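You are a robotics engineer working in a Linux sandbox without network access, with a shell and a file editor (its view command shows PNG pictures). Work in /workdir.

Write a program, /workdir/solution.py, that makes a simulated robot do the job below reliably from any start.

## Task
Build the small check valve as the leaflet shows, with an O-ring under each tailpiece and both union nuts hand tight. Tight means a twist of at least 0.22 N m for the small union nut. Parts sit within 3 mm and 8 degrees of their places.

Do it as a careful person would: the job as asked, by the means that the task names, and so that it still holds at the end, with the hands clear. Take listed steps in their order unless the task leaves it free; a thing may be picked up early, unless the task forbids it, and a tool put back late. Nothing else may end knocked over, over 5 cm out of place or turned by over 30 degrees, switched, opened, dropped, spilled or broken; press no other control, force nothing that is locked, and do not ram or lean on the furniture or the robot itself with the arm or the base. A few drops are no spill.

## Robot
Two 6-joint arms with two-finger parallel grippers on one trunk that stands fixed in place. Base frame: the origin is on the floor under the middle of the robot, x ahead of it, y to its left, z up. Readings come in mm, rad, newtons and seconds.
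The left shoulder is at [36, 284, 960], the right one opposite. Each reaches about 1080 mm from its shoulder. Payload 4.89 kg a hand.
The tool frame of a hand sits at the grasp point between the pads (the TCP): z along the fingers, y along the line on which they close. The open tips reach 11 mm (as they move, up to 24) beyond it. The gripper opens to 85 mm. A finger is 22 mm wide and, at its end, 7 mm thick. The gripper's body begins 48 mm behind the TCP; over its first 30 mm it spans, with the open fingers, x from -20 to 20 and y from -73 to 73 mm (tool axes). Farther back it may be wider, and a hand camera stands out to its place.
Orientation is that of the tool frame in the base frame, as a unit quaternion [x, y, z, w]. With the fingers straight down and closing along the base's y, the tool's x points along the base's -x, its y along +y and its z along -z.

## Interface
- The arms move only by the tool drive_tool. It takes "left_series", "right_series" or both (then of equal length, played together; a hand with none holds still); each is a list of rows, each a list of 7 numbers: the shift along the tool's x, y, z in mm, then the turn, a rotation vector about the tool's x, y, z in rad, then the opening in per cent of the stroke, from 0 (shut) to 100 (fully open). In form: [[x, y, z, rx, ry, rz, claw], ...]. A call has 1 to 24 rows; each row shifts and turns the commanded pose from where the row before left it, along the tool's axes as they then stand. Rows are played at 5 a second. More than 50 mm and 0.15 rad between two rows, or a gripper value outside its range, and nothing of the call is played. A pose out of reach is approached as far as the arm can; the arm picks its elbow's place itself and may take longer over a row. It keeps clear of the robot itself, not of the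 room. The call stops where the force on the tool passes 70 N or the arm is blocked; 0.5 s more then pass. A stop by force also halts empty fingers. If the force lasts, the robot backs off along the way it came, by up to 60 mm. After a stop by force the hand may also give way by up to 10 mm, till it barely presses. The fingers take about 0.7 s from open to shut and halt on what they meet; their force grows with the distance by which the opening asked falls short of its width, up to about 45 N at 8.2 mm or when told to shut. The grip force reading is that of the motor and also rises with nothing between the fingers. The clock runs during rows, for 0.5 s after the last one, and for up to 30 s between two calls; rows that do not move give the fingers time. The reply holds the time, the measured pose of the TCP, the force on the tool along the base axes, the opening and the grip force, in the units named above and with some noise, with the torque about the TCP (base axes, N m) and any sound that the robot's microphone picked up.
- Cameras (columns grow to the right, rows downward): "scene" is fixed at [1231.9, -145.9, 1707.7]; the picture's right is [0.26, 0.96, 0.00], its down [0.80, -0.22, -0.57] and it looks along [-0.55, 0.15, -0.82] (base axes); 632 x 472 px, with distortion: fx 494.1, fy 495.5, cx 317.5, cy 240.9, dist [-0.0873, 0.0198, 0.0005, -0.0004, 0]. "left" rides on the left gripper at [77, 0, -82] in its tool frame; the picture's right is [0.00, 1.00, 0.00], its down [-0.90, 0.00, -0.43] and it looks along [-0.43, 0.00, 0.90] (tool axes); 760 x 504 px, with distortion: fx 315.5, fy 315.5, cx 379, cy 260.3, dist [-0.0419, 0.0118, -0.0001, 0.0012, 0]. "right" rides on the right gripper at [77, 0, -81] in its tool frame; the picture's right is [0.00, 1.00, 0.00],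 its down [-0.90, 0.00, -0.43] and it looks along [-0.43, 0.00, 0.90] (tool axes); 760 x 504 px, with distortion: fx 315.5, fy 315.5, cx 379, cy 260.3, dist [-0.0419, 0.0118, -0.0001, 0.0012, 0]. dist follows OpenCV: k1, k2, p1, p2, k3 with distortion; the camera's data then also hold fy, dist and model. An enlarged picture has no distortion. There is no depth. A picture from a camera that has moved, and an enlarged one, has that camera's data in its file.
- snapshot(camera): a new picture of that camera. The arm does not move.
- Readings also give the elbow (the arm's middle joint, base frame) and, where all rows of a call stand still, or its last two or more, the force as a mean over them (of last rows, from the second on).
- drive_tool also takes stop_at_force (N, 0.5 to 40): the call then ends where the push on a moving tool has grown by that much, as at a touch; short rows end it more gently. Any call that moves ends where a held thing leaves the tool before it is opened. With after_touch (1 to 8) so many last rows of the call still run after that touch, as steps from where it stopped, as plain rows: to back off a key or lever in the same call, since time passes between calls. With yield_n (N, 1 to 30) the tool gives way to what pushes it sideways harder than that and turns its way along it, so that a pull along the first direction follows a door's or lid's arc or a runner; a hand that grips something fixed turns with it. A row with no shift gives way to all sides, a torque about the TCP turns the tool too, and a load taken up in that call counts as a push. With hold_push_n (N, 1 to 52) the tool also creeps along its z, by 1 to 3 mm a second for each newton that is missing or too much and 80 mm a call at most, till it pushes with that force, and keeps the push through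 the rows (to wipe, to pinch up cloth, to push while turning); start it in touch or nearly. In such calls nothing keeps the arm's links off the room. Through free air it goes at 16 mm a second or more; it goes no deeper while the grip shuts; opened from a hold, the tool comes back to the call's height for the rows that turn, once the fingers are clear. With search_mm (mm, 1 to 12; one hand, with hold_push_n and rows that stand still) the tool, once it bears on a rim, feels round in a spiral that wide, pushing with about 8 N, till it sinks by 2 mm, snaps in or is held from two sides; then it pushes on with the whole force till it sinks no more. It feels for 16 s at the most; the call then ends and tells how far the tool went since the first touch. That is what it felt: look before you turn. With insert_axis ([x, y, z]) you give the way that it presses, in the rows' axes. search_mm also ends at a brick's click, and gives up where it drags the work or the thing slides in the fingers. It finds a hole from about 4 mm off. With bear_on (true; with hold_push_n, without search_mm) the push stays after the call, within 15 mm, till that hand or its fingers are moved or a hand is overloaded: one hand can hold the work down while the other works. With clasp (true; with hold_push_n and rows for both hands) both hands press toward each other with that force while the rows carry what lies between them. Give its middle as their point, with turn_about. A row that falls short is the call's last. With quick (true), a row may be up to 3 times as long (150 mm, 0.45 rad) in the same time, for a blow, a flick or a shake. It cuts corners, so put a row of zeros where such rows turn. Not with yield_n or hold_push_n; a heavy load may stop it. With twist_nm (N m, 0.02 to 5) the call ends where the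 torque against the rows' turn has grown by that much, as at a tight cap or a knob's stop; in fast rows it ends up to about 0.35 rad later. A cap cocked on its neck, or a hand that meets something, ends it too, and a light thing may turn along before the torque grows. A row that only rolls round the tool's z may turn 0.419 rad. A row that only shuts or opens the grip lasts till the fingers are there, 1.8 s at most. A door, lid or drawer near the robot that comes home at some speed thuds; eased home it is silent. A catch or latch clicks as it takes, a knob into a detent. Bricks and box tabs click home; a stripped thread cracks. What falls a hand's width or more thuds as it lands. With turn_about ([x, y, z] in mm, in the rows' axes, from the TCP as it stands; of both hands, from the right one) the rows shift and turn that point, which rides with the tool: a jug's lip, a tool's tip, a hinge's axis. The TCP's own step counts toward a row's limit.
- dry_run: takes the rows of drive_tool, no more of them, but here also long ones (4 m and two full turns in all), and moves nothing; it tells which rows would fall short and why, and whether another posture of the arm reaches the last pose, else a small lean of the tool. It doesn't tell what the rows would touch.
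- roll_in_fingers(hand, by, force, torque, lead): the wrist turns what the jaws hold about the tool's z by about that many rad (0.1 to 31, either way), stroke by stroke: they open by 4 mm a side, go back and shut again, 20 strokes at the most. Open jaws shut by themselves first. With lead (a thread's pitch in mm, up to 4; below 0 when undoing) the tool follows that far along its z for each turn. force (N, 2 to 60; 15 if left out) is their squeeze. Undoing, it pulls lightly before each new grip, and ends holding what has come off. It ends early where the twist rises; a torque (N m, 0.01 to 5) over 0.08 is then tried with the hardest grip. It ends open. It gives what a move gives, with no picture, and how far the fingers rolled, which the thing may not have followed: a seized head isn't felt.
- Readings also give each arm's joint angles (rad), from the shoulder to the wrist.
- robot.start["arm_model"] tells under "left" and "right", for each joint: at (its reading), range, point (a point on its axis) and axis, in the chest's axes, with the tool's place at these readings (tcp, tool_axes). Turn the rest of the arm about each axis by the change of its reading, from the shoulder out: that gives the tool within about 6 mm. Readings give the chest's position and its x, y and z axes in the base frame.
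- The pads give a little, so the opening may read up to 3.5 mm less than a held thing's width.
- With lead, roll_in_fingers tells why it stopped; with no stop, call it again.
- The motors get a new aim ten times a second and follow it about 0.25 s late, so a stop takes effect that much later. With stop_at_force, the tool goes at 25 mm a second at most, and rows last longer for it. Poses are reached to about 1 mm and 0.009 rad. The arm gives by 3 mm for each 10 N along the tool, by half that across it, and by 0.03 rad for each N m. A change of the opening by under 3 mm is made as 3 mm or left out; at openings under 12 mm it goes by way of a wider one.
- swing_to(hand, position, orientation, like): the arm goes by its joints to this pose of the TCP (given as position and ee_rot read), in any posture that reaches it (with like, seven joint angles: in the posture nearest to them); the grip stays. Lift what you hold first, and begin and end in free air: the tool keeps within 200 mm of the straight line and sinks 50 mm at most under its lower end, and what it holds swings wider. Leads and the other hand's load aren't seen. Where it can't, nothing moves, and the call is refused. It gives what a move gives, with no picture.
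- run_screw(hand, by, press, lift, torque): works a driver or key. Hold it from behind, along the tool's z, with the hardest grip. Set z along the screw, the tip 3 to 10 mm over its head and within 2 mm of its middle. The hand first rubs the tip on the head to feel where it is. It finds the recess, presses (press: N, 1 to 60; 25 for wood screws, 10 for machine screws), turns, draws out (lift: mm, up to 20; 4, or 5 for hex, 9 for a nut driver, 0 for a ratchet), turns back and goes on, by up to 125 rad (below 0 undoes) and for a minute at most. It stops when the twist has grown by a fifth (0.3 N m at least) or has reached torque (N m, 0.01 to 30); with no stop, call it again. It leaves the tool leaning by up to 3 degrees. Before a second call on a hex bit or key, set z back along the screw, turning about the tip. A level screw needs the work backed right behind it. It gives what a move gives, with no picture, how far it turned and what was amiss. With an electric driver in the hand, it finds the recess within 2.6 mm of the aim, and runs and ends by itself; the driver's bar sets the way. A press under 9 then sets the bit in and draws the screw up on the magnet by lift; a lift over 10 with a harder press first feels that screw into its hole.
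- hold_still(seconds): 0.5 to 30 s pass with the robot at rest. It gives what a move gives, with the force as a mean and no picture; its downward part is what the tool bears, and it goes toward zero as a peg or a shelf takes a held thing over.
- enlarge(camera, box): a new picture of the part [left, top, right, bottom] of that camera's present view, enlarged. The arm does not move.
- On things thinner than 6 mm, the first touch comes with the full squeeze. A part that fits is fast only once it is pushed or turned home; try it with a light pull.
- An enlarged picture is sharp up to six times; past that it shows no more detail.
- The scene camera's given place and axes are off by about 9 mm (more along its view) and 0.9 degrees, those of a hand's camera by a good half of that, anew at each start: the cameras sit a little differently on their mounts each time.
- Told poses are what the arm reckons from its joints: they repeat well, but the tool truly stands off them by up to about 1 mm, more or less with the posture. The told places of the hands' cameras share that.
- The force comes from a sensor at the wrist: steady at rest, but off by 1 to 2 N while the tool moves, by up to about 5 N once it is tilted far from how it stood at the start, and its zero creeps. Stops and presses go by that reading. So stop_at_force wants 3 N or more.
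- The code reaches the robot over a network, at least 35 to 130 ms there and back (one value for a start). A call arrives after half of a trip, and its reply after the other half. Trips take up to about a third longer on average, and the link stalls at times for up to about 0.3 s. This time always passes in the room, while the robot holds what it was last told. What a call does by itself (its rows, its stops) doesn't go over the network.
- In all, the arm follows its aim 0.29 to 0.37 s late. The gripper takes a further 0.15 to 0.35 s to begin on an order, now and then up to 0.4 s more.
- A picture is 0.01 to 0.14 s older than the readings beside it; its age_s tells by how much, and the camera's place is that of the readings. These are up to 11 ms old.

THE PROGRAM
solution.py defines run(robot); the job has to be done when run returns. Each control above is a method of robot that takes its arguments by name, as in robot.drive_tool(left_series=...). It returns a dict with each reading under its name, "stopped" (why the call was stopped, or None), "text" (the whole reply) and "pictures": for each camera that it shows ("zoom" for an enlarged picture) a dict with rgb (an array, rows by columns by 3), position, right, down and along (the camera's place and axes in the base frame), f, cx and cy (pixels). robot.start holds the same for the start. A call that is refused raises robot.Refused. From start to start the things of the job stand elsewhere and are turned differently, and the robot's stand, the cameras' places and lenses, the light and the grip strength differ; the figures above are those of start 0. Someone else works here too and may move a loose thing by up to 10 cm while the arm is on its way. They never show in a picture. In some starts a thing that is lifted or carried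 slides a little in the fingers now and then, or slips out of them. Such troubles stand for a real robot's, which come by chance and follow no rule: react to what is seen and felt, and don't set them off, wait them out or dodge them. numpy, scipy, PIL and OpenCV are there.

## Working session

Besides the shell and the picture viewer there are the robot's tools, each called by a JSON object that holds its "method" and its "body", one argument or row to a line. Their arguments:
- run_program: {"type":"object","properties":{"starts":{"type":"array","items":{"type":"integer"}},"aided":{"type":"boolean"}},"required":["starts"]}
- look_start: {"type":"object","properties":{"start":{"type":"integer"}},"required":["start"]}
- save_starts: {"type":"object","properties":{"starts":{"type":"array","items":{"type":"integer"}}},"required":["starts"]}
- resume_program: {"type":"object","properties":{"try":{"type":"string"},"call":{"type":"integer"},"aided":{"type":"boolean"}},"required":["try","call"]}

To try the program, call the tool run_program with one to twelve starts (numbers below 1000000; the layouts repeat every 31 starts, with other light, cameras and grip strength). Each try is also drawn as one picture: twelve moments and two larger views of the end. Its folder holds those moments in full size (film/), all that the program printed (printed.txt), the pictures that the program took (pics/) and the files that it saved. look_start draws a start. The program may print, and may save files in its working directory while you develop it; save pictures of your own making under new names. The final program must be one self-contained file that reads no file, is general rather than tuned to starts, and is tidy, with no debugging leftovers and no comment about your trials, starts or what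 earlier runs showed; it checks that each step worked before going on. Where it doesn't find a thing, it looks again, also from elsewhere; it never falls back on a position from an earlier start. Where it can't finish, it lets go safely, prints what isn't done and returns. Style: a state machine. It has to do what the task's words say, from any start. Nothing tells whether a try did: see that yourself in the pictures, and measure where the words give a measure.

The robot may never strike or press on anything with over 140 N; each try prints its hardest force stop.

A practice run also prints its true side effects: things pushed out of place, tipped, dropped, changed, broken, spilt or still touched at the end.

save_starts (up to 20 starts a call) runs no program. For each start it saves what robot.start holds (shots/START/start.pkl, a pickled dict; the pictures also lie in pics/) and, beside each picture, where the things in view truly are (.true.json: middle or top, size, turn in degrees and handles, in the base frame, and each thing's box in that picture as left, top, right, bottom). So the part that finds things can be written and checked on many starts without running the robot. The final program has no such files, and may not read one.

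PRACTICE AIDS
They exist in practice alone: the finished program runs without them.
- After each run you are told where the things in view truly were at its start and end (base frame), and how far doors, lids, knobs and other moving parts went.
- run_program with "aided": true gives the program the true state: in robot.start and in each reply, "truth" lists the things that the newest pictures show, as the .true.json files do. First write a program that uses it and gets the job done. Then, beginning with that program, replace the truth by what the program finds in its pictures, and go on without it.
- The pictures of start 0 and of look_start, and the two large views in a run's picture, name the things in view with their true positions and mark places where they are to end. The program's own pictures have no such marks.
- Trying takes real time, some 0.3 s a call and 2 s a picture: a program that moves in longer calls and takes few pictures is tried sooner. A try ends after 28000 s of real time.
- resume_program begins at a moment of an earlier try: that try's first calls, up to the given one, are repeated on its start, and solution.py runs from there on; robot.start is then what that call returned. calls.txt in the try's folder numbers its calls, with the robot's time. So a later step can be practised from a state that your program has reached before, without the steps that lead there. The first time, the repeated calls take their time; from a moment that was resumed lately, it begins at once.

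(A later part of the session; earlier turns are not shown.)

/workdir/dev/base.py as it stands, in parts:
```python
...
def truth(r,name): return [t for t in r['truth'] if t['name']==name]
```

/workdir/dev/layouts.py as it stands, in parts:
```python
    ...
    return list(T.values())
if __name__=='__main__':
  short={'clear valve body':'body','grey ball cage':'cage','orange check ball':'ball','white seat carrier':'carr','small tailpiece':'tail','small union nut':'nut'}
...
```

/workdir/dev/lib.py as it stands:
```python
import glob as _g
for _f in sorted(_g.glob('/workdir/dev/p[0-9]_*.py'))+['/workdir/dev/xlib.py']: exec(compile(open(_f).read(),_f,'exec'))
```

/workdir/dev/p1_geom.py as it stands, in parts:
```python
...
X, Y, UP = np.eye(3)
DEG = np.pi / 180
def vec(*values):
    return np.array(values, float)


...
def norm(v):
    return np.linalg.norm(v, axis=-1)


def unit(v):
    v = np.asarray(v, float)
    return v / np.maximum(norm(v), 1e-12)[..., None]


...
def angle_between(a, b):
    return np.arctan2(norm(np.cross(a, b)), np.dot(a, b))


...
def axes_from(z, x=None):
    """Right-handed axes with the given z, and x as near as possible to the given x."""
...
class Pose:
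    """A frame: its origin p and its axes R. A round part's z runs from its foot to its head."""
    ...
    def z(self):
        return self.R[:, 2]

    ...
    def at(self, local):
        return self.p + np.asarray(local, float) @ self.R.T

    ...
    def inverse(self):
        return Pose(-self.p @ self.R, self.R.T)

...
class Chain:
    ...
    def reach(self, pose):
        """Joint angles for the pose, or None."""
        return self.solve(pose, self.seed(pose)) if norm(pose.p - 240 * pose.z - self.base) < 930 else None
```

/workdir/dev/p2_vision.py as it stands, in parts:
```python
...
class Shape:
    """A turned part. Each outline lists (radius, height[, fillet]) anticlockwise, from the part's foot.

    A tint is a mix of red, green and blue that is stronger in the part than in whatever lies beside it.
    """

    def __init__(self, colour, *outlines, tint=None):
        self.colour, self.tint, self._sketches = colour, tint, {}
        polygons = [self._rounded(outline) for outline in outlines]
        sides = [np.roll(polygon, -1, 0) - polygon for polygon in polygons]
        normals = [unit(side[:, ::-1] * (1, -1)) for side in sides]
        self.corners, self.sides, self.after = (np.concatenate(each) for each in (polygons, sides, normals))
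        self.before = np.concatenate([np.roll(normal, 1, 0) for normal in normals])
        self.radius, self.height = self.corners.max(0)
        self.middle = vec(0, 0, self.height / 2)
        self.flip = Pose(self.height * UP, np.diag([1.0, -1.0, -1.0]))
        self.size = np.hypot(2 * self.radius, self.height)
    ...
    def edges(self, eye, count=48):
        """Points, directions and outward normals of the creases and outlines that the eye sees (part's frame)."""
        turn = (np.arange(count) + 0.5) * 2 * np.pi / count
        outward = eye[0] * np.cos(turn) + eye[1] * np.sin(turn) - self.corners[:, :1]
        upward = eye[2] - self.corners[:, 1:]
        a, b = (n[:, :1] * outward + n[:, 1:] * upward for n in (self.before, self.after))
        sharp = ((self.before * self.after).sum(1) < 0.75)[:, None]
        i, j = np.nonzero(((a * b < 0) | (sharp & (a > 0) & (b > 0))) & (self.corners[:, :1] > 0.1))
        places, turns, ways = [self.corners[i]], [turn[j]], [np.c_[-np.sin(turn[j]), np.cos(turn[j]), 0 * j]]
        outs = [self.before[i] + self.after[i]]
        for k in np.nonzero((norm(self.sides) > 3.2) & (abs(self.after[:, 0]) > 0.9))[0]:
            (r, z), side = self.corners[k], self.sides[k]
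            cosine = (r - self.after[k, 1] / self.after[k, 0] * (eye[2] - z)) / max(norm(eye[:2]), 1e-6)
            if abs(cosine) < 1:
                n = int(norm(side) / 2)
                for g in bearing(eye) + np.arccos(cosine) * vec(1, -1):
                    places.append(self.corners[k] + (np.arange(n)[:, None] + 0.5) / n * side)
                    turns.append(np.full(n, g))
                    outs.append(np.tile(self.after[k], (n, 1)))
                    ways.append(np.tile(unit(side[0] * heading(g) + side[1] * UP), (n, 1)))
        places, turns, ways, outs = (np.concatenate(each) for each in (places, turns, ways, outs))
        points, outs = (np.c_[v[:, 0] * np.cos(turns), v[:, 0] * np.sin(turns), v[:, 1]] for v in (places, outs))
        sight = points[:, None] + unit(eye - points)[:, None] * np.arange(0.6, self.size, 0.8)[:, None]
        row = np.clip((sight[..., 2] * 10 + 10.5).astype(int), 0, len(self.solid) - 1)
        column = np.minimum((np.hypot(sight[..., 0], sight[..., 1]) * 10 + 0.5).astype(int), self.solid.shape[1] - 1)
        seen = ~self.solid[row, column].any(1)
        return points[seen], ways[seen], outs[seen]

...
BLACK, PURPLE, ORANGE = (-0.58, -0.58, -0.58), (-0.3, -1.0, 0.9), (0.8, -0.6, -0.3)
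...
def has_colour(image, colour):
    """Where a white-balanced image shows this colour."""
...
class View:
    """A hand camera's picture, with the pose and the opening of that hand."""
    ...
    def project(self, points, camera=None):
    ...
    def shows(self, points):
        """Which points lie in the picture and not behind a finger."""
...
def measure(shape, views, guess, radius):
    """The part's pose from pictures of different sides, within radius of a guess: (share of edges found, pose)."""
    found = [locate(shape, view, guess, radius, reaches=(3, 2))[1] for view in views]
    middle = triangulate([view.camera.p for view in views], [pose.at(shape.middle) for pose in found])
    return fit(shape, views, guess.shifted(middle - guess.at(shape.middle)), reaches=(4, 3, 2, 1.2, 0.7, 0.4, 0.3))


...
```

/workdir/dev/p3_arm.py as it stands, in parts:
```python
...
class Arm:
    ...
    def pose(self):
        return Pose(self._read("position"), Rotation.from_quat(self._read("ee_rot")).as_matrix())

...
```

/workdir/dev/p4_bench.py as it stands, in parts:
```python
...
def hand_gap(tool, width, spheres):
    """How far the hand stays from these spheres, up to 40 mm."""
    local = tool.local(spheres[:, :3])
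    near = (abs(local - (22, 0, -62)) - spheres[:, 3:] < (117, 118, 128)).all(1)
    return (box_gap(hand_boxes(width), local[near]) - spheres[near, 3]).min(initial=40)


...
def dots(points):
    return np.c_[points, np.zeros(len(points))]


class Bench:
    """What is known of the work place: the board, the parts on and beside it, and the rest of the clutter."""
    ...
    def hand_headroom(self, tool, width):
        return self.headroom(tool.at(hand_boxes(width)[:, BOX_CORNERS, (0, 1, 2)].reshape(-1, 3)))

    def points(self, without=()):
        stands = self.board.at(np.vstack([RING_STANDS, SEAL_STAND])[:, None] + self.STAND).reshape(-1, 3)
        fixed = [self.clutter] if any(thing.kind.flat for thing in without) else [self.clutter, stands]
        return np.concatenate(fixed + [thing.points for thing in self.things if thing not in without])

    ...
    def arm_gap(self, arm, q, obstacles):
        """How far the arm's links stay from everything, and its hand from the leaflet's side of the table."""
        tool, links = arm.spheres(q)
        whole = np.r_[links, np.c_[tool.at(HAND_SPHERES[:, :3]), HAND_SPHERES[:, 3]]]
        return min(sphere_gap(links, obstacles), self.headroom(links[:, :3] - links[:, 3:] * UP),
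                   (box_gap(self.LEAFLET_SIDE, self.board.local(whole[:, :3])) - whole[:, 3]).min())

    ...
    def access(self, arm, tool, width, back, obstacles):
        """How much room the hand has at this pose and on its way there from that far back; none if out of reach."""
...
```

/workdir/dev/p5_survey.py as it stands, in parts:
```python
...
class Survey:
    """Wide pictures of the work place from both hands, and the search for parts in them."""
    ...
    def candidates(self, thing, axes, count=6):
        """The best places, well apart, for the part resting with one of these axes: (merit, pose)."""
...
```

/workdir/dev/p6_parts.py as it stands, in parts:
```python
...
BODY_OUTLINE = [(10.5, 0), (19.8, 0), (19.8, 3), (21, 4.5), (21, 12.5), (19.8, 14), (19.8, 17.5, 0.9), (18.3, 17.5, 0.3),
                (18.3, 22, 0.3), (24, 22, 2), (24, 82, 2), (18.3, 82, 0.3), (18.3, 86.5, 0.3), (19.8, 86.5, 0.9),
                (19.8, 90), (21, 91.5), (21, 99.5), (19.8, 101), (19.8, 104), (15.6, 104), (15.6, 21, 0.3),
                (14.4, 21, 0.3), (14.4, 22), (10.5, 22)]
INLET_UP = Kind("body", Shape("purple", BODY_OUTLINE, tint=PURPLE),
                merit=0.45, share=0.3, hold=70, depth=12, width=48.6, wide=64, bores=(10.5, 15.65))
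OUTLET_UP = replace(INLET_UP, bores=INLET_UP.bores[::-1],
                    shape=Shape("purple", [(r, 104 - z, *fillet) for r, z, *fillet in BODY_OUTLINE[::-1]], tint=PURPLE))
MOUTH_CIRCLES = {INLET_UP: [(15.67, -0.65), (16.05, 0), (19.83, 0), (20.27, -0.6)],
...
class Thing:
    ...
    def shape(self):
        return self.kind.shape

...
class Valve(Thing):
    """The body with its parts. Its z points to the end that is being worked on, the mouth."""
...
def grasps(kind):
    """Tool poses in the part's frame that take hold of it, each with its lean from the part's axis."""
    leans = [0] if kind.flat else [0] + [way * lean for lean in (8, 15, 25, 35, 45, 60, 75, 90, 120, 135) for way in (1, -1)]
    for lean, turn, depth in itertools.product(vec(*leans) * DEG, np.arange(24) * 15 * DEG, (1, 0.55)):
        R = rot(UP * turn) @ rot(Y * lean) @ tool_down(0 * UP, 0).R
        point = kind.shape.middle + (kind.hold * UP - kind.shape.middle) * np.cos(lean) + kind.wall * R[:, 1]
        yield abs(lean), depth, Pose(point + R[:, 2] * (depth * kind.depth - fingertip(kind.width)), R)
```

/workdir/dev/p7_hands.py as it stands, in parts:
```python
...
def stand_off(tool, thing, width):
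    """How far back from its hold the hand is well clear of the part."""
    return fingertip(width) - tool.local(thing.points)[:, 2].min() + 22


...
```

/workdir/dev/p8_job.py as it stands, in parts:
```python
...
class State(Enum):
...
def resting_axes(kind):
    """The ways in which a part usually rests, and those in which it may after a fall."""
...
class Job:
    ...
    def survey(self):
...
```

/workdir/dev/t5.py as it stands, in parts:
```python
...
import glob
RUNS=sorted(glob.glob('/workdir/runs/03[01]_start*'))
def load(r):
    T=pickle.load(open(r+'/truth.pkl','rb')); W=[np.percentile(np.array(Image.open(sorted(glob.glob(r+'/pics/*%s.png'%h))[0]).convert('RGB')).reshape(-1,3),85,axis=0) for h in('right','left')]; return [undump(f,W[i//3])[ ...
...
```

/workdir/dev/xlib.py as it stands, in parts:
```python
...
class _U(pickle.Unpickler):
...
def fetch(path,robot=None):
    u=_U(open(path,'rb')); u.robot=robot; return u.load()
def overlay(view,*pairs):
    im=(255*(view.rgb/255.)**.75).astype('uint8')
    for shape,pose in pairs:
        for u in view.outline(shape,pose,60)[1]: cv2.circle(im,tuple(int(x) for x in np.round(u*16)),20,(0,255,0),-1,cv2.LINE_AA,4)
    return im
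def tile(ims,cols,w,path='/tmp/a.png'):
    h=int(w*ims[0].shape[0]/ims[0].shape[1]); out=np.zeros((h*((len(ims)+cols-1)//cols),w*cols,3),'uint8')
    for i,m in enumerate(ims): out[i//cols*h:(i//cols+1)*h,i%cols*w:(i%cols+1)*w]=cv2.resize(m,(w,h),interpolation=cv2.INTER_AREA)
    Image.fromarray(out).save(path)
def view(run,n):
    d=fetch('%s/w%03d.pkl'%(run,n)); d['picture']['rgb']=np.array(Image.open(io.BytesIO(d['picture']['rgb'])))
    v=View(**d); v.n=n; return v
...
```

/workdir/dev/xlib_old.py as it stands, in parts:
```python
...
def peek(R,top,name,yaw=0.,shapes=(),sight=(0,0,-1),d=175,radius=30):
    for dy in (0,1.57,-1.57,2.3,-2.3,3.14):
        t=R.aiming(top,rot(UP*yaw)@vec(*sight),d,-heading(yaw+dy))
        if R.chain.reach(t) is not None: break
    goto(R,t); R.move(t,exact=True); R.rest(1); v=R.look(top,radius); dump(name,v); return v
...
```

{"method": "run_program", "body": {
  "starts": [4,0],
  "aided": true
}}

```text
start 4: the program ran to its end; ended at 642 s after 345 calls; force stops 0; side effects: none; picture: runs/032_start4/film.png
truly, at the start (base frame, mm): clear valve body middle [718.0, 63.0, 823.0], turned 77.0 degrees; grey ball cage middle [746.0, -19.0, 796.0], turned -71.0 degrees; orange check ball middle [589.0, 36.0, 781.0], turned -121.0 degrees; thick seat seal middle [795.0, -10.0, 781.0], turned 0.0 degrees; small tailpiece middle [530.0, 58.0, 783.0], turned -92.0 degrees; small tailpiece middle [634.0, -66.0, 780.0], turned 15.0 degrees; white seat carrier middle [591.0, 127.0, 783.0], turned 164.0 degrees; thin o-ring middle [465.0, 85.0, 780.0], turned 0.0 degrees; small union nut middle [803.0, 104.0, 782.0], turned 1.0 degrees; thin o-ring middle [465.0, 0.0, 780.0], turned 0.0 degrees; small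 union nut middle [973.0, -25.0, 782.0], turned 95.0 degrees; red desk sign middle [779.0, 396.0, 807.0], turned -16.0 degrees; desk sign back leaf middle [785.0, 415.0, 807.0], turned to 0.0 degrees (shut -20.0, open 0.0); outlet tailpiece middle [623.0, 241.0, 791.0], turned -114.0 degrees; outlet union nut middle [606.0, 249.0, 791.0], turned 66.0 degrees; valve leaflet middle [514.0, 500.0, 893.0], turned 0.0 degrees
truly, at the end (base frame, mm): clear valve body middle [718.0, 63.0, 823.0], turned 77.0 degrees; grey ball cage middle [718.0, 63.0, 818.0], turned -151.0 degrees; orange check ball middle [718.0, 63.0, 830.0], turned 136.0 degrees; thick seat seal middle [795.0, -10.0, 781.0], turned 0.0 degrees; small tailpiece middle [529.0, -9.0, 783.0], turned -90.0 degrees; small tailpiece middle [634.0, -66.0, 780.0], turned 15.0 degrees; white seat carrier middle [591.0, 127.0, 783.0], turned 165.0 degrees; thin o-ring middle [465.0, 85.0, 780.0], turned 0.0 degrees; small union nut middle [803.0, 104.0, 782.0], turned 1.0 degrees; thin o-ring middle [465.0, 0.0, 780.0], turned 0.0 degrees; small union nut middle [973.0, -25.0, 782.0], turned 95.0 degrees; valve leaflet middle [514.0, 500.0, 893.0], turned 0.0 degrees
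truly, parts that move: desk sign back leaf turns from -20 (shut) to 0 (open) degrees: 0 at the start, 0 to 0 on the way, 0 at the end
check: the ball is not in its place
stand: no body is at [530. 281. 784.]
fetch: no ball is in sight
fetch: no ball is in sight
survey: the valve's body is not in sight
stand: no body is at [718.  61. 823.]
survey: the valve's body is not in sight
not done: ball, seat seal, carrier, O-ring, tailpiece, union nut, O-ring, tailpiece, union nut

start 0: the program ran to its end; ended at 1418 s after 806 calls; force stops 0; side effects: none; picture: runs/032_start0/film.png
truly, at the start (base frame, mm): clear valve body middle [707.0, 201.0, 785.0], turned 179.0 degrees; grey ball cage middle [867.0, 45.0, 795.0], turned 73.0 degrees; orange check ball middle [568.0, 25.0, 781.0], turned -104.0 degrees; thick seat seal middle [795.0, -60.0, 781.0], turned 0.0 degrees; small tailpiece middle [591.0, -102.0, 783.0], turned -156.0 degrees; small tailpiece middle [499.0, -114.0, 781.0], turned 12.0 degrees; white seat carrier middle [561.0, 102.0, 778.0], turned 173.0 degrees; thin o-ring middle [465.0, 35.0, 780.0], turned 0.0 degrees; small union nut middle [856.0, -48.0, 782.0], turned -6.0 degrees; thin o-ring middle [465.0, -50.0, 780.0], turned 0.0 degrees; small union nut middle [967.0, -110.0, 779.0], turned 156.0 degrees; clear check valve middle [550.0, 224.0, 791.0], turned 66.0 degrees; inlet union nut middle [495.0, 248.0, 791.0], turned -114.0 degrees; inlet tailpiece middle [478.0, 256.0, 791.0], turned 66.0 degrees; outlet union nut middle [606.0, 199.0, 791.0], turned 66.0 degrees; outlet tailpiece middle [623.0, 191.0, 791.0], turned -114.0 degrees
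truly, at the end (base frame, mm): clear valve body middle [687.0, -4.0, 796.0], turned -57.0 degrees; grey ball cage middle [867.0, 45.0, 795.0], turned 73.0 degrees; orange check ball middle [568.0, 25.0, 781.0], turned -104.0 degrees; thick seat seal middle [795.0, -60.0, 781.0], turned 0.0 degrees; small tailpiece middle [591.0, -102.0, 783.0], turned -156.0 degrees; small tailpiece middle [499.0, -114.0, 781.0], turned 12.0 degrees; white seat carrier middle [561.0, 102.0, 778.0], turned 173.0 degrees; thin o-ring middle [465.0, 35.0, 780.0], turned 0.0 degrees; small union nut middle [856.0, -48.0, 782.0], turned -6.0 degrees; thin o-ring middle [465.0, -50.0, 780.0], turned 0.0 degrees; small union nut middle [968.0, -111.0, 778.0], turned 156.0 degrees; valve leaflet middle [519.0, 469.0, 893.0], turned -2.0 degrees
truly, parts that move: desk sign back leaf turns from -20 (shut) to 0 (open) degrees: 0 at the start, 0 to 0 on the way, 0 at the end
stand: no body is at [687.  -5. 796.]
stand: the left hand cannot get at the body
stand: no body is at [531. 229. 784.]
survey: the valve's body is not in sight
stand: no body is at [554. 245. 784.]
survey: the valve's body is not in sight
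survey: the valve's body is not in sight
not done: cage, ball, seat seal, carrier, O-ring, tailpiece, union nut, O-ring, tailpiece, union nut
```

```bash
cd /workdir; cut -c1-200 runs/032_start4/log.txt | head -70; echo; cut -c1-170 runs/032_start0/log.txt | head -50
```

```text
0 0s == CALIBRATE cage
40 72s == SURVEY cage
62 106s   survey ball [589  35 782] t0 | piece [529 -10 784] t0 | cage [747 -19 796] t0 | n nut [803 104 783] t0 | n nut [975 -24 783] t0 | -ring [464  84 781] t0 | -ring [465  -1 781] t0 | rrier [590
62 106s == STAND cage
69 128s   measure INLET_UP [21, 22] 0.30 [717.8  61.6 772.7] d [0.1 1.  2. ] [0.2 0.9] true-est [ 0.1  0.6 -1.7] t0
72 131s   circles 10.5 [23] 0.51 [718.4  63.7 876.7] d [0.3 0.4]
72 131s   circles 15.65 [23] 1.01 [717.   63.4 876.7] d [-1.1  0.1]
72 131s == FETCH cage
79 144s   measure CAGE [24, 25] 0.87 [746.2 -19.1 772.1] d [-0.7  0.4  1.4] [-0.2  0. ] true-est [-0.1  0.1 -1.1] t0
82 147s   circles 10.45 [26] 0.62 [747.1 -20.2 822.1] d [ 1.1 -1.1]
82 147s   circles 12.05 [26] 2.05 [745.9 -19.1 822.1] d [-0.1 -0. ]
82 147s   grasp right cost -2 lean 0 tilt 0 0.1s
85 150s   pick CAGE 27 0.91 d(tool) [ 0.1 -0.  -0.1] [ 0.1 -0.1] w 42.2 true-est [-0.1  0.2 -1.2] t0
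87 153s   feel pick False short [-0.2  0.6  0.4] w 42.2
90 156s   check_hold CAGE 28 0.83 d(tool) [ 0.2  0.6 -0.1] [ 0.  -0.2] w 27.5 true-est [ 0.5 -0.1 -0.4] t0
90 156s == INSERT cage
96 166s   circles 15.67 [29, 30] 0.98 [718.2  62.9 876.1] d [0.2 0.5]
98 167s   check_hold CAGE 31 0.85 d(tool) [-0.1  0.   0.1] [ 0.  -0.2] w 27.5 true-est [-0.2 -0.6 -0.7] t0
101 177s   feel insert False short [-0.1 -0.2 -0.6] w 27.5
103 179s == CHECK cage
109 188s   circles 15.67 [32, 33] 0.96 [717.9  62.9 876.1] d [-0.3  0. ]
109 188s   measure CAGE [32, 33] 0.79 [718.1  62.9 795.6] d [ 0.2 -0.   1.4] [-0.1  0. ] true-est [-0.1  0.1 -2.6] t0
109 188s == FETCH ball
116 200s   measure BALL [34, 35] 0.76 [589.   35.  771.4] d [0.1 0.6 0.7] [0.4 4.1] true-est [-0.1  0.1 -1.9] t0
116 200s   grasp right cost -1 lean 0 tilt 4 0.1s
119 206s   pick BALL 36 1.00 d(tool) [ 0.1 -0.   0.6] [-0.1  0.1] w 38.4 true-est [-0.1  0.3 -1.3] t0
125 212s   feel pick False short [ 0.2 -0.2 -0. ] w 38.4
128 215s   check_hold BALL 37 0.72 d(tool) [ 0.  -0.1  1. ] [-1.   1.7] w 22.7 true-est [-0.1  0.3 -1. ] t1
128 215s == INSERT ball
134 225s   circles 15.67 [38, 39] 0.97 [718.1  62.4 876.1] d [ 0.3 -0.5]
136 226s   check_hold BALL 40 0.86 d(tool) [ 0.1 -0.1 -0.1] [-4.1  2. ] w 22.7 true-est [-0.2 -0.3 -0.3] t5
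138 230s   feel insert False short [-0.   0.6 -0.2] w 22.7
140 233s == CHECK ball
146 241s   circles 15.67 [41, 42] 0.97 [717.8  62.8 876.1] d [-0.4  0.4]
146 241s   measure BALL [41, 42] 0.62 [719.5  63.1 820.1] d [-0.2 -0.1  1.1] [-9.4 -2.2] true-est [ 0.4  0.3 -1.4] t12
146 241s PRINT check: the ball is not in its place
146 241s SETBACK
146 241s == RECOVER ball
150 252s == SURVEY ball
173 291s   survey -ring [464  84 781] t0 | piece [529 -10 784] t0 | n nut [974 -24 783] t0 | n nut [803 105 783] t0 |  seal [794 -10 782] t0 | piece [634 -67 780] t22 | -ring [464  -2 781] t0 | rrier 
173 291s == STAND ball
181 315s   measure INLET_UP [49, 50] 0.15 [578.3 260.3 776.3] d [ 1.8  3.6 -8.3] [-0.89  0.46 -0.01] true-est [ 185.8 -221.4   46.9] t0
181 315s PRINT stand: no body is at [530. 281. 784.]
181 315s SETBACK
181 315s == RECOVER ball
184 322s == SURVEY ball
206 356s   survey piece [529 -11 784] t0 | n nut [975 -25 783] t0 | -ring [464  83 781] t0 | -ring [465  -2 781] t0 |  seal [795 -11 782] t0 | n nut [803 103 783] t0 | rrier [590 126 784] t0 | piece [
206 356s == STAND ball
213 381s   measure INLET_UP [57, 58] 0.32 [717.3  62.4 772.6] d [-0.5  2.1  1.9] [0.4 0.4] true-est [ 0.4  0.2 -1.6] t0
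213 381s == CHECK ball
219 390s   circles 15.67 [59, 60] 1.00 [717.7  62.9 876.1] d [0.1 0.2]
219 390s   measure BALL [59, 60] 0.58 [719.8  66.1 821.2] d [-0.1  0.1  1.7] [-11.3 -15.5] true-est [ 0.4  0.  -2. ] t12
219 390s == FETCH ball
219 390s PRINT fetch: no ball is in sight
219 390s SETBACK
219 390s == RECOVER ball
223 400s == SURVEY ball
245 435s   survey piece [529 -10 784] t0 | n nut [803 105 783] t0 | n nut [975 -25 783] t0 | -ring [464  84 781] t0 | -ring [465  -1 781] t0 | rrier [590 127 784] t0 |  seal [795 -10 782] t0 | piece [
245 435s == STAND ball
252 453s   measure INLET_UP [67, 68] 0.31 [717.3  62.4 772.4] d [-0.1  1.5  1.6] [0.5 0.4] true-est [ 0.3  0.3 -1.4] t0
252 453s == CHECK ball
258 462s   circles 15.67 [69, 70] 0.98 [718.   62.8 876.1] d [0.3 0.1]
258 462s   measure BALL [69, 70] 0.65 [720.   65.3 820. ] d [-0.2  0.   0.7] [-10.9 -12.4] true-est [ 0.2  0.2 -1. ] t12
258 462s == FETCH ball
258 462s PRINT fetch: no ball is in sight
258 462s SETBACK
258 462s == RECOVER ball
262 472s == SURVEY ball
285 511s   survey piece [529 -11 784] t0 | n nut [973 -24 783] t0 | n nut [803 105 783] t0 |  seal [794  -9 782] t0 | -ring [464  83 781] t0 | piece [634 -67 780] t22 | rrier [590 126 784] t0 | -ring 
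285 511s PRINT survey: the valve's body is not in sight

0 0s == CALIBRATE cage
40 71s == SURVEY cage
61 104s   survey body [706 201 784] t90 | ball [567  25 781] t0 | n nut [856 -47 782] t0 |  seal [794 -60 781] t0 | piece [ 591 -103  783] t0 | piece [ 499 -115  779] t22
61 104s == STAND cage
68 126s   measure INLET_UP [21, 22] 0.46 [707.7 147.7 783.1] d [ 1.7 -1.3  0.7] [-0.    1.    0.02] true-est [-0.7  1.4  0.6] t90
71 132s   circles 10.5 [23] 1.35 [707.1 147.6 784.5] d [-0.6 -0. ]
71 132s   circles 15.65 [23] 0.92 [706.9 147.6 785.5] d [-0.8 -0.1]
71 132s   grasp right cost 104 lean 90 tilt 1 0.2s
74 135s   pick INLET_UP 24 0.45 d(tool) [ 0.  -0.1  0. ] [-57.3  -0.4] w 64.3 true-est [-0.8  1.4  0.7] t90
76 138s   feel pick False short [0.1 0.6 0.5] w 64.3
80 150s    !! stopped in row 15 (right hand): the force on the tool changed by as mu 
80 150s   feel put_down True short [0.4 0.2 9.4] w 49.3
82 153s == STAND cage
89 164s   measure INLET_UP [25, 26] 0.33 [650.1 -42.7 794.6] d [ 3.4 -3.6 -1. ] [0.83 0.55 0.02] true-est [-0.5  1.   0.3] t90
92 168s   circles 10.5 [27] 1.01 [649.8 -42.2 795.5] d [-0.4  0.5]
92 168s   circles 15.65 [27] 0.79 [650.  -42.6 796.3] d [-0.1  0.1]
92 168s   grasp right cost 73 lean 75 tilt 14 0.2s
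95 172s   pick INLET_UP 28 0.42 d(tool) [-1.3  0.3  1.7] [-55.3  -0. ] w 63.9 true-est [-1.   0.3  2.3] t90
97 176s   feel pick False short [ 0.  -0.4 -0. ] w 63.9
101 185s    !! stopped in row 15 (right hand): the force on the tool changed by as mu 
101 185s   feel put_down True short [0.2 0.8 9.2] w 49.3
103 187s == STAND cage
110 199s   measure INLET_UP [29, 30] 0.41 [648.5 -42.7 794.8] d [ 2.  -4.2 -0.8] [0.83 0.55 0.02] true-est [-0.8  1.   0.4] t90
113 203s   circles 10.5 [31] 1.08 [647.8 -41.8 795.6] d [-0.6  0.9]
113 203s   circles 15.65 [31] 0.74 [648.  -42.1 796.5] d [-0.4  0.6]
113 203s   grasp right cost 73 lean 75 tilt 14 0.1s
116 207s   pick INLET_UP 32 0.36 d(tool) [-1.5 -0.7  2.5] [-55.4  -0.4] w 64.3 true-est [-1.9  1.1  3.2] t90
121 214s   feel pick False short [0.5 0.2 0.2] w 64.3
125 222s    !! stopped in row 15 (right hand): the force on the tool changed by as mu 
125 222s   feel put_down True short [0.3 0.4 8.5] w 49.0
127 225s == STAND cage
134 236s   measure INLET_UP [33, 34] 0.38 [646.2 -41.4 794.8] d [-0.2 -2.6 -0.3] [0.84 0.55 0.01] true-est [-0.7  0.9  0.5] t90
137 240s   circles 10.5 [35] 1.12 [645.6 -40.5 795.8] d [-0.6  0.9]
137 240s   circles 15.65 [35] 0.73 [645.9 -40.9 796.6] d [-0.3  0.5]
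137 240s   grasp right cost 73 lean 75 tilt 14 0.1s
140 244s   pick INLET_UP 36 0.32 d(tool) [-1.6 -0.8  1.9] [-55.3  -0.3] w 63.6 true-est [-2.1  1.   2.7] t90
142 248s   feel pick False short [0.1 0.3 0.7] w 63.6
146 256s    !! stopped in row 15 (right hand): the force on the tool changed by as mu 
146 256s   feel put_down True short [-0.6  0.   8.6] w 49.3
148 259s == STAND cage
155 270s   measure INLET_UP [37, 38] 0.37 [644.  -36.7 794.8] d [-1.6  2.4 -0.1] [0.84 0.55 0.02] true-est [-0.5  0.2  0.3] t90
158 275s   circles 10.5 [39] 1.08 [643.6 -36.1 795.4] d [-0.4  0.6]
158 275s   circles 15.65 [39] 0.76 [643.4 -35.8 796.3] d [-0.6  0.9]
158 275s   grasp right cost 73 lean 75 tilt 14 0.2s
161 278s   pick INLET_UP 40 0.19 d(tool) [-1.4 -1.7  0. ] [-55.1  -1.1] w 63.9 true-est [-2.5  0.9  0.6] t90
163 283s   feel pick False short [ 0.1  0.1 -0.1] w 63.9
167 291s    !! stopped in row 15 (right hand): the force on the tool changed by as mu 
167 291s   feel put_down True short [ 0.4 -0.1  8.7] w 49.0
169 294s == STAND cage
176 305s   measure INLET_UP [41, 42] 0.31 [643.9 -38.4 795.1] d [-2.3  0.4  0.1] [0.84 0.54 0.02] true-est [ 0.3  2.3 -0. ] t90
```

```bash
cd /workdir && cat > dev/t10.py <<'E'
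exec(open('/workdir/dev/lib.py').read())
job,state,n,nv=fetch('runs/032_start0/job0082.pkl'); B=job.bench; V=job.valve; print(V.pose.p,V.pose.z)
for arm in job.arms:
  obstacles=B.obstacles(arm,[V]); frame=Pose(V.pose.p,axes_from(V.pose.z,UP)); own=dots(V.points)
  for lean,depth,g in grasps(V.kind):
    t=frame*g
    if depth==1 and abs(t.R[2,1])<.05 and t.z[2]<-.3:
        q=arm.chain.reach(t); back=stand_off(t,V,64)
        print(arm.side,'lean %d'%(lean/DEG),t.z,'cam',t.R[:,0],'own %.1f head %.1f'%(hand_gap(t,64,own),B.hand_headroom(t,48)),q,'acc %.1f'%B.access(arm,t,64,back,obstacles), '' if q is None else 'arm %.1f'%B.arm_gap(arm,q,obstacles))
E
python3 dev/t10.py | grep right
```

```text
right lean 25 [-0.76 -0.49 -0.42] cam [ 0.35  0.23 -0.91] own 8.0 head -25.0 None acc 0.0 
right lean 25 [-0.76 -0.49 -0.42] cam [-0.35 -0.23  0.91] own 8.0 head 10.5 None acc 0.0 
right lean 35 [-0.69 -0.45 -0.57] cam [ 0.48  0.31 -0.82] own 8.0 head -3.0 None acc 0.0 
right lean 35 [-0.69 -0.45 -0.57] cam [-0.48 -0.31  0.82] own 8.0 head 9.7 None acc 0.0 
right lean 45 [-0.59 -0.39 -0.71] cam [ 0.59  0.39 -0.71] own 8.0 head 9.3 None acc 0.0 
right lean 45 [-0.59 -0.39 -0.71] cam [-0.59 -0.39  0.71] own 8.0 head 9.3 None acc 0.0 
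right lean 59 [-0.42 -0.27 -0.87] cam [ 0.73  0.47 -0.5 ] own 8.0 head 9.6 [0.42 1.22 0.46 1.16 1.65 3.01] acc 0.0 arm 40.0
right lean 59 [-0.42 -0.27 -0.87] cam [-0.73 -0.47  0.5 ] own 8.0 head 9.6 [ 0.42  1.22  0.46  1.16  1.65 -0.13] acc 0.0 arm 40.0
right lean 75 [-0.22 -0.14 -0.97] cam [ 0.81  0.53 -0.26] own 8.0 head 11.1 [0.41 0.96 0.98 1.68 1.61 2.98] acc 0.0 arm 40.0
right lean 75 [-0.22 -0.14 -0.97] cam [-0.81 -0.53  0.26] own 8.0 head 11.1 [ 0.41  0.96  0.98  1.68  1.61 -0.16] acc 35.0 arm 40.0
right lean 90 [ 0.  0. -1.] cam [0.84 0.55 0.  ] own 8.0 head 13.5 [0.4  0.8  1.32 2.13 1.57 2.96] acc 0.0 arm 40.0
right lean 90 [ 0.  0. -1.] cam [-0.84 -0.55 -0.  ] own 8.0 head 13.5 [ 0.4   0.8   1.32  2.13  1.57 -0.18] acc 35.0 arm 40.0
right lean 119 [ 0.42  0.27 -0.87] cam [0.73 0.47 0.5 ] own 8.0 head 9.6 [0.36 0.72 1.78 3.02 1.46 2.95] acc 0.0 arm 40.0
right lean 119 [ 0.42  0.27 -0.87] cam [-0.73 -0.47 -0.5 ] own 8.0 head 9.6 [ 0.36  0.72  1.78  3.02  1.46 -0.19] acc 27.3 arm 40.0
right lean 135 [ 0.59  0.39 -0.71] cam [0.59 0.39 0.71] own 8.0 head 9.2 [0.34 0.79 1.9  3.47 1.4  2.97] acc 0.0 arm 40.0
right lean 135 [ 0.59  0.39 -0.71] cam [-0.59 -0.39 -0.71] own 8.0 head 9.2 [ 0.34  0.79  1.9   3.47  1.4  -0.17] acc -5.0 arm 40.0
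```

```bash
cd /workdir && cat > dev/show.py <<'E'
# show.py RUN cols width n n n ...: views with the fitted outlines
exec(open('/workdir/dev/lib.py').read())
import glob
def records(run):
    f=open(run+'/rec.pkl','rb'); out=[]
    while f.peek(1): out.append(_U(f).load())
    return out
if __name__=='__main__':
    ims=[]; cols,w=int(sys.argv[1]),int(sys.argv[2])
    for a in sys.argv[3:]:
        if '_' in a: run=glob.glob('/workdir/runs/'+a.replace('_','_start'))[0]; R=records(run); continue
        plain=a.endswith('p'); n=int(a.strip('p')); v=view(run,n)
        pairs=[(r['args'][0],r['out'][1]) for r in R if n in r['views'] and r['name']!='circles']
        im=overlay(v,*([] if plain else pairs[:1] if len(pairs)>2 else pairs)); cv2.putText(im,a,(8,30),0,1,(255,0,0),2); ims.append(im)
    tile(ims,cols,w)
E
python3 dev/show.py 3 500 032_4 21 22p 49 032_0 21 22p 23
```

```text
(no output)
```

View /tmp/a.png

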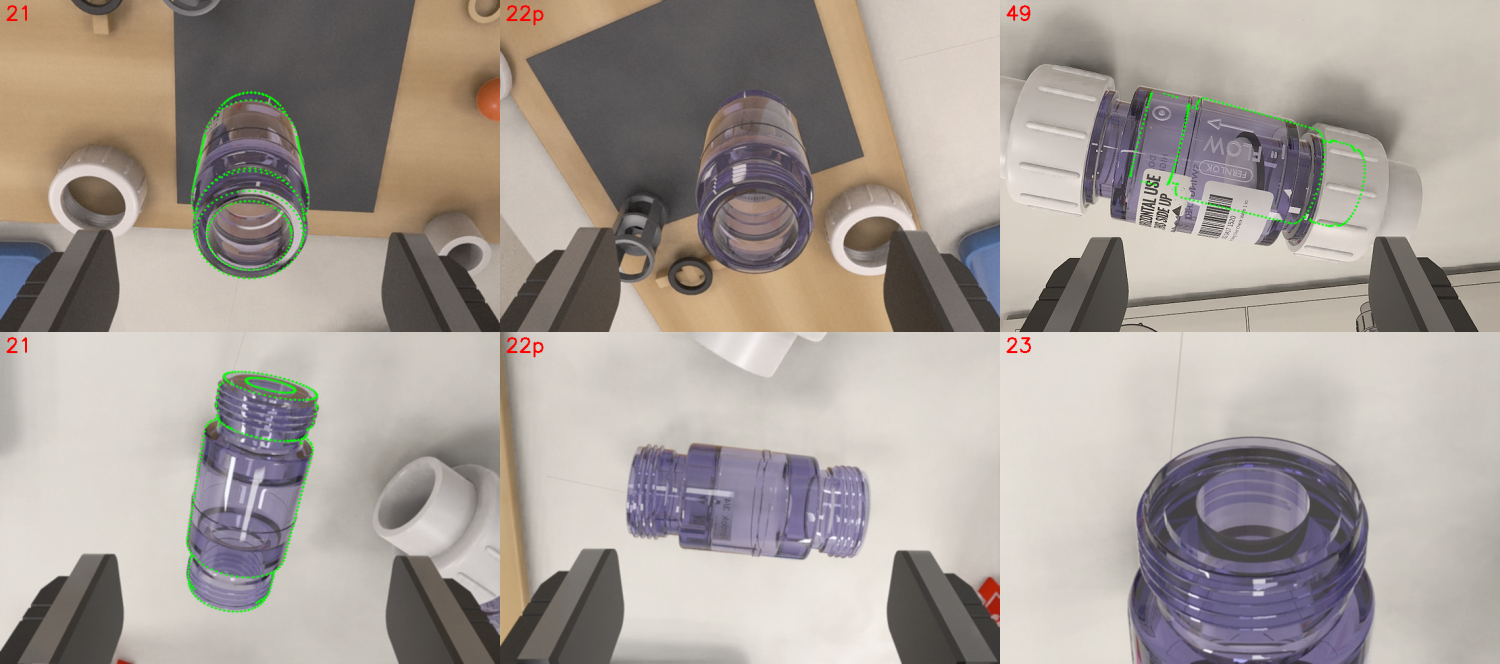

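```bash
cd /workdir && cat > dev/t11.py <<'E'
exec(open('/workdir/dev/show.py').read().split("if __name__")[0])
ims=[]
def crops(vs,p):
    for v in vs:
        if v.shows(p[None])[0]:
            c=v.project(p); ims.append(cv2.getRectSubPix(np.clip(v.image*1.25,0,255).astype('uint8'),(110,110),tuple(map(float,c))))
        else: ims.append(np.zeros((110,110,3),'uint8'))
crops([view('runs/032_start4',n) for n in range(43,49)],vec(718,63,835))
import glob
for r,p in (('031_start34',(767,-38,835)),('030_start10',(673,-85,835)),('031_start38',(668,125,835))):
    W=[np.percentile(np.array(Image.open(sorted(glob.glob('runs/'+r+'/pics/*%s.png'%h))[0]).convert('RGB')).reshape(-1,3),85,axis=0) for h in('right','left')]
    vs=[]
    for i,f in enumerate(sorted(glob.glob('runs/'+r+'/v*survey.pkl'))):
        d=pickle.load(open(f,'rb')); tool=Pose(*d['tool']); vs.append(View(dict(rgb=d['rgb'],f=d['focal'][0],fy=d['focal'][1],cx=d['centre'][0],cy=d['centre'][1],dist=d['dist']),tool,tool.inverse()*Pose(*d['camera']),d['width'],W[i//3]))
    crops(vs,vec(*p))
ims=[cv2.resize(m,(220,220),interpolation=cv2.INTER_CUBIC) for m in ims]
tile(ims,6,220)
E
python3 dev/t11.py
```

```text
(no output)
```

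View /tmp/a.png

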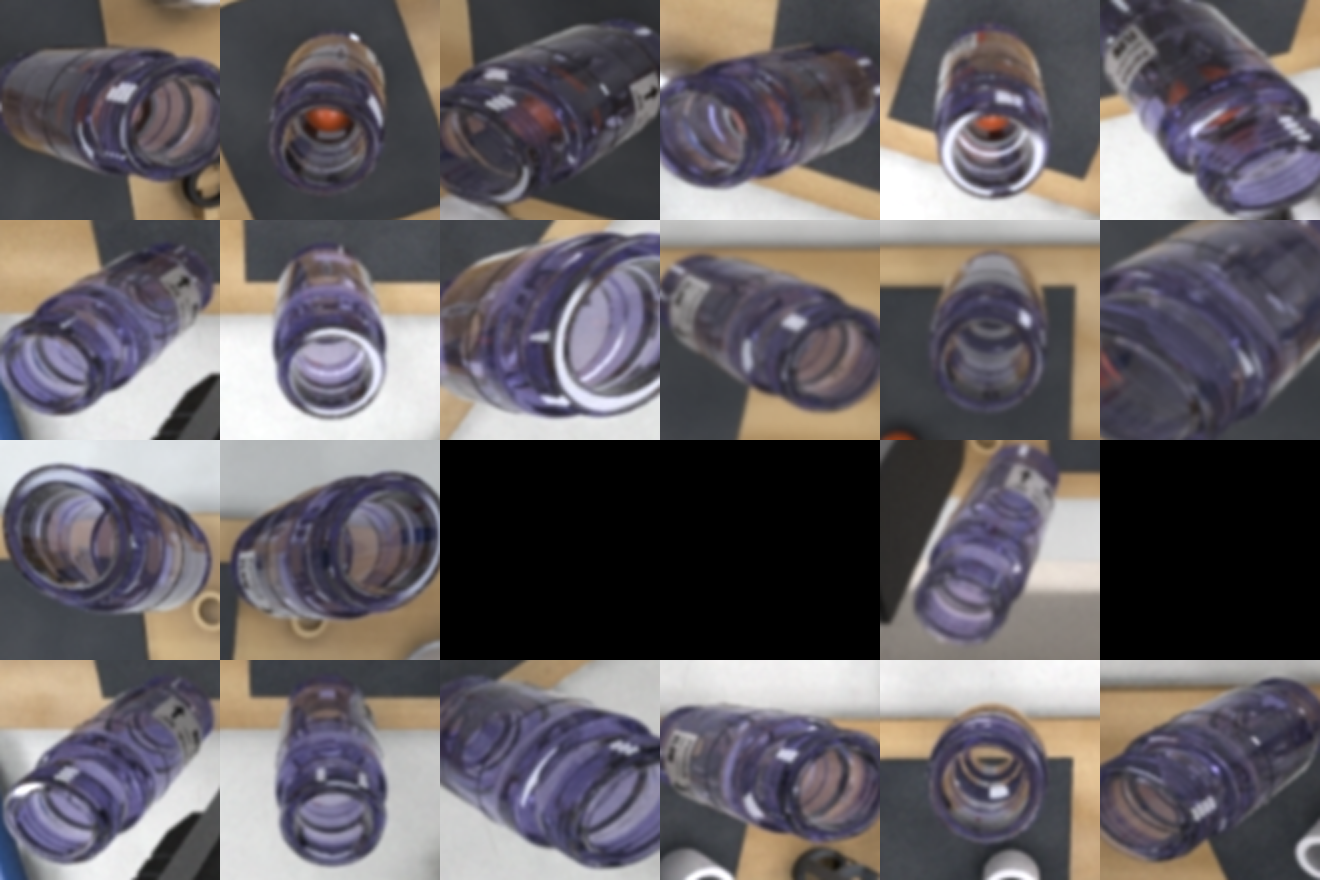

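```bash
cd /workdir && cat > dev/ed.py <<'E'
def sub(path,old,new,count=1):
    path='/workdir/dev/'+path if not path.startswith('/') else path
    import glob; path=glob.glob(path+'*')[0] if not path.endswith('.py') else path
    s=open(path).read(); assert old in s,(path,old); open(path,'w').write(s.replace(old,new,count))
E
python3 - <<'E'
exec(open('/workdir/dev/ed.py').read())
sub('p2_','''whatever lies beside it.
    """

    def __init__(self, colour, *outlines, tint=None):
        self.colour, self.tint, self._sketches = colour, tint, {}''','''whatever lies beside it.
    Of a clear part only the silhouette counts as an edge.
    """

    def __init__(self, colour, *outlines, tint=None, clear=False):
        self.colour, self.tint, self.clear, self._sketches = colour, tint, clear, {}''')
sub('p2_','''        sight = points[:, None] + unit(eye - points)[:, None] * np.arange(0.6, self.size, 0.8)[:, None]
''','''        steps = np.arange(-self.size if self.clear else 0.6, self.size, 0.8)
        sight = points[:, None] + unit(eye - points)[:, None] * steps[:, None]
''')
sub('p6_','Shape("purple", BODY_OUTLINE, tint=PURPLE)','Shape("purple", BODY_OUTLINE, tint=PURPLE, clear=True)')
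sub('p6_','''BODY_OUTLINE[::-1]], tint=PURPLE))''','''BODY_OUTLINE[::-1]], tint=PURPLE,
                                clear=True))''')
E
cat > dev/data.py <<'E'
exec(open('/workdir/dev/show.py').read().split("if __name__")[0])
def old_survey(r):
    W=[np.percentile(np.array(Image.open(sorted(glob.glob(r+'/pics/*%s.png'%h))[0]).convert('RGB')).reshape(-1,3),85,axis=0) for h in('right','left')]; vs=[]
    for i,f in enumerate(sorted(glob.glob(r+'/v*survey.pkl'))):
        d=pickle.load(open(f,'rb')); tool=Pose(*d['tool']); vs.append(View(dict(rgb=d['rgb'],f=d['focal'][0],fy=d['focal'][1],cx=d['centre'][0],cy=d['centre'][1],dist=d['dist']),tool,tool.inverse()*Pose(*d['camera']),d['width'],W[i//3]))
    T=pickle.load(open(r+'/truth.pkl','rb')); b=Pose(*T['board']); b.p[2]=770
    return vs,b,T['truth']
OLD=sorted(glob.glob('/workdir/runs/03[01]_start*'))
def jobs(run):
    for f in sorted(glob.glob(run+'/job*.pkl')): yield fetch(f)
def new_surveys(run):
    for job,state,n,nv in jobs(run):
        if state is State.SURVEY and os.path.exists('%s/w%03d.pkl'%(run,nv+6)): yield job,[view(run,nv+k) for k in range(1,7)]
E
cat > dev/t12.py <<'E'
exec(open('/workdir/dev/data.py').read())
def test(tag,vs,b,true):
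    S=Survey(Bench(b,()),[vs[:3],vs[3:]]); t=time.time(); V=Valve(INLET_UP)
    print(tag,' | '.join('%.2f d%d t%d'%(m,norm(p.at(V.shape.middle)-true),angle_between(p.z,UP)/DEG) for m,p in S.candidates(V,resting_axes(INLET_UP)[0],4)),'%.1fs'%(time.time()-t))
for r in OLD:
    vs,b,T=old_survey(r); test(r[-7:],vs,b,next(t['centre'] for t in T if t['name']=='clear valve body'))
for job,vs in new_surveys('runs/032_start4'): test('s4',vs,job.bench.board,(718,63,823))
for k,(job,vs) in enumerate(new_surveys('runs/032_start0')): test('s0',vs,job.bench.board,(687,-4,796) if k else (707,201,785))
for run in ('runs/032_start4','runs/032_start0'):
    out=[]
    for r in records(run):
        if r['name']=='measure' and r['args'][0] is INLET_UP.shape:
            s,p=measure(r['args'][0],[view(run,n) for n in r['views']],*r['args'][1:]); T=[t for t in r['truth'] if t['name']=='clear valve body']
            out.append('%.2f>%.2f(%.0f)'%(r['out'][0],s,norm(p.at(INLET_UP.shape.middle)-T[0]['centre']) if T else -1))
    print(*out[:14],'...',*out[-4:])
E
python3 dev/t12.py
```

```text
_start0 0.68 d1 t90 | 0.33 d53 t90 | 0.30 d23 t90 | 0.30 d39 t0 1.1s
start10 0.39 d1 t0 | 0.22 d326 t0 | 0.19 d303 t0 | 0.19 d326 t90 0.9s
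start32 0.49 d1 t90 | 0.38 d23 t90 | 0.33 d21 t90 | 0.30 d40 t0 0.8s
start34 0.33 d1 t0 | 0.28 d247 t0 | 0.22 d218 t0 | 0.19 d243 t90 1.0s
start36 0.52 d1 t90 | 0.32 d22 t90 | 0.31 d20 t90 | 0.29 d40 t90 1.2s
start38 0.40 d1 t0 | 0.28 d241 t0 | 0.23 d213 t0 | 0.20 d229 t90 0.9s
start39 0.69 d1 t90 | 0.42 d19 t90 | 0.33 d65 t90 | 0.30 d163 t0 1.0s
start43 0.39 d1 t0 | 0.23 d222 t0 | 0.22 d193 t0 | 0.22 d216 t90 1.4s
s4 0.27 d285 t0 | 0.21 d2 t0 | 0.19 d285 t90 | 0.19 d320 t90 0.9s
s4 0.25 d292 t90 | 0.23 d286 t0 | 0.23 d316 t90 | 0.23 d316 t90 0.9s
s4 0.21 d0 t0 | 0.21 d257 t0 | 0.20 d277 t90 | 0.19 d282 t0 0.7s
s4 0.25 d286 t0 | 0.21 d256 t0 | 0.19 d1 t0 | 0.19 d286 t90 1.1s
s4 0.23 d292 t90 | 0.22 d314 t90 | 0.22 d287 t0 | 0.19 d309 t90 1.1s
s4 0.23 d0 t0 | 0.20 d278 t90 | 0.20 d258 t0 | 0.19 d282 t0 0.8s
s4 0.25 d285 t0 | 0.21 d258 t0 | 0.20 d1 t0 | 0.19 d309 t90 0.8s
s0 0.69 d1 t90 | 0.42 d19 t90 | 0.31 d38 t0 | 0.31 d51 t90 0.7s
s0 0.24 d284 t90 | 0.23 d251 t0 | 0.20 d6 t90 | 0.18 d306 t90 0.8s
s0 0.21 d277 t0 | 0.21 d246 t0 | 0.20 d271 t90 | 0.18 d30 t90 1.0s
s0 0.25 d279 t0 | 0.25 d252 t0 | 0.20 d7 t90 | 0.20 d278 t90 0.7s
s0 0.23 d246 t0 | 0.23 d282 t90 | 0.20 d6 t90 | 0.18 d280 t0 0.9s
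s0 0.21 d270 t90 | 0.21 d254 t0 | 0.20 d278 t0 | 0.18 d26 t90 0.7s
s0 0.26 d279 t0 | 0.25 d253 t0 | 0.20 d277 t90 | 0.20 d5 t90 0.7s
0.30>0.33(2) 0.15>0.17(295) 0.32>0.35(2) 0.31>0.32(2) 0.30>0.28(2) ... 0.15>0.17(295) 0.32>0.35(2) 0.31>0.32(2) 0.30>0.28(2)
0.46>0.50(2) 0.33>0.38(1) 0.41>0.49(1) 0.38>0.30(5) 0.37>0.43(1) 0.31>0.40(2) 0.32>0.34(1) 0.34>0.42(1) 0.36>0.41(1) 0.33>0.41(1) 0.38>0.28(5) 0.36>0.46(1) 0.37>0.40(1) 0.39>0.45(1) ... 0.39>0.44(1) 0.34>0.13(284) 0.15>0.17(275) 0.06>0.08(278)
```

```bash
cd /workdir && cat > dev/t13.py <<'E'
exec(open('/workdir/dev/data.py').read())
ims=[]
sets=[next(itertools.islice(new_surveys('runs/032_start4'),1,2))[1],next(itertools.islice(new_surveys('runs/032_start0'),1,2))[1],old_survey(OLD[3])[0]]
for vs in sets:
    v=vs[1]; c=v.image[60:440,80:680]; r,g,b=np.moveaxis(c,-1,0)
    ims.append(np.clip(c*1.2,0,255).astype('uint8')); ims.append(np.repeat((has_colour(c,'purple')*255).astype('uint8')[...,None],3,2))
    p=(0.5*r+0.5*b-g)/(g+25); ims.append(cv2.applyColorMap(np.clip(p*1000+80,0,255).astype('uint8'),cv2.COLORMAP_TURBO)[...,::-1])
tile(ims,3,460)
E
python3 dev/t13.py
```

```text
(no output)
```

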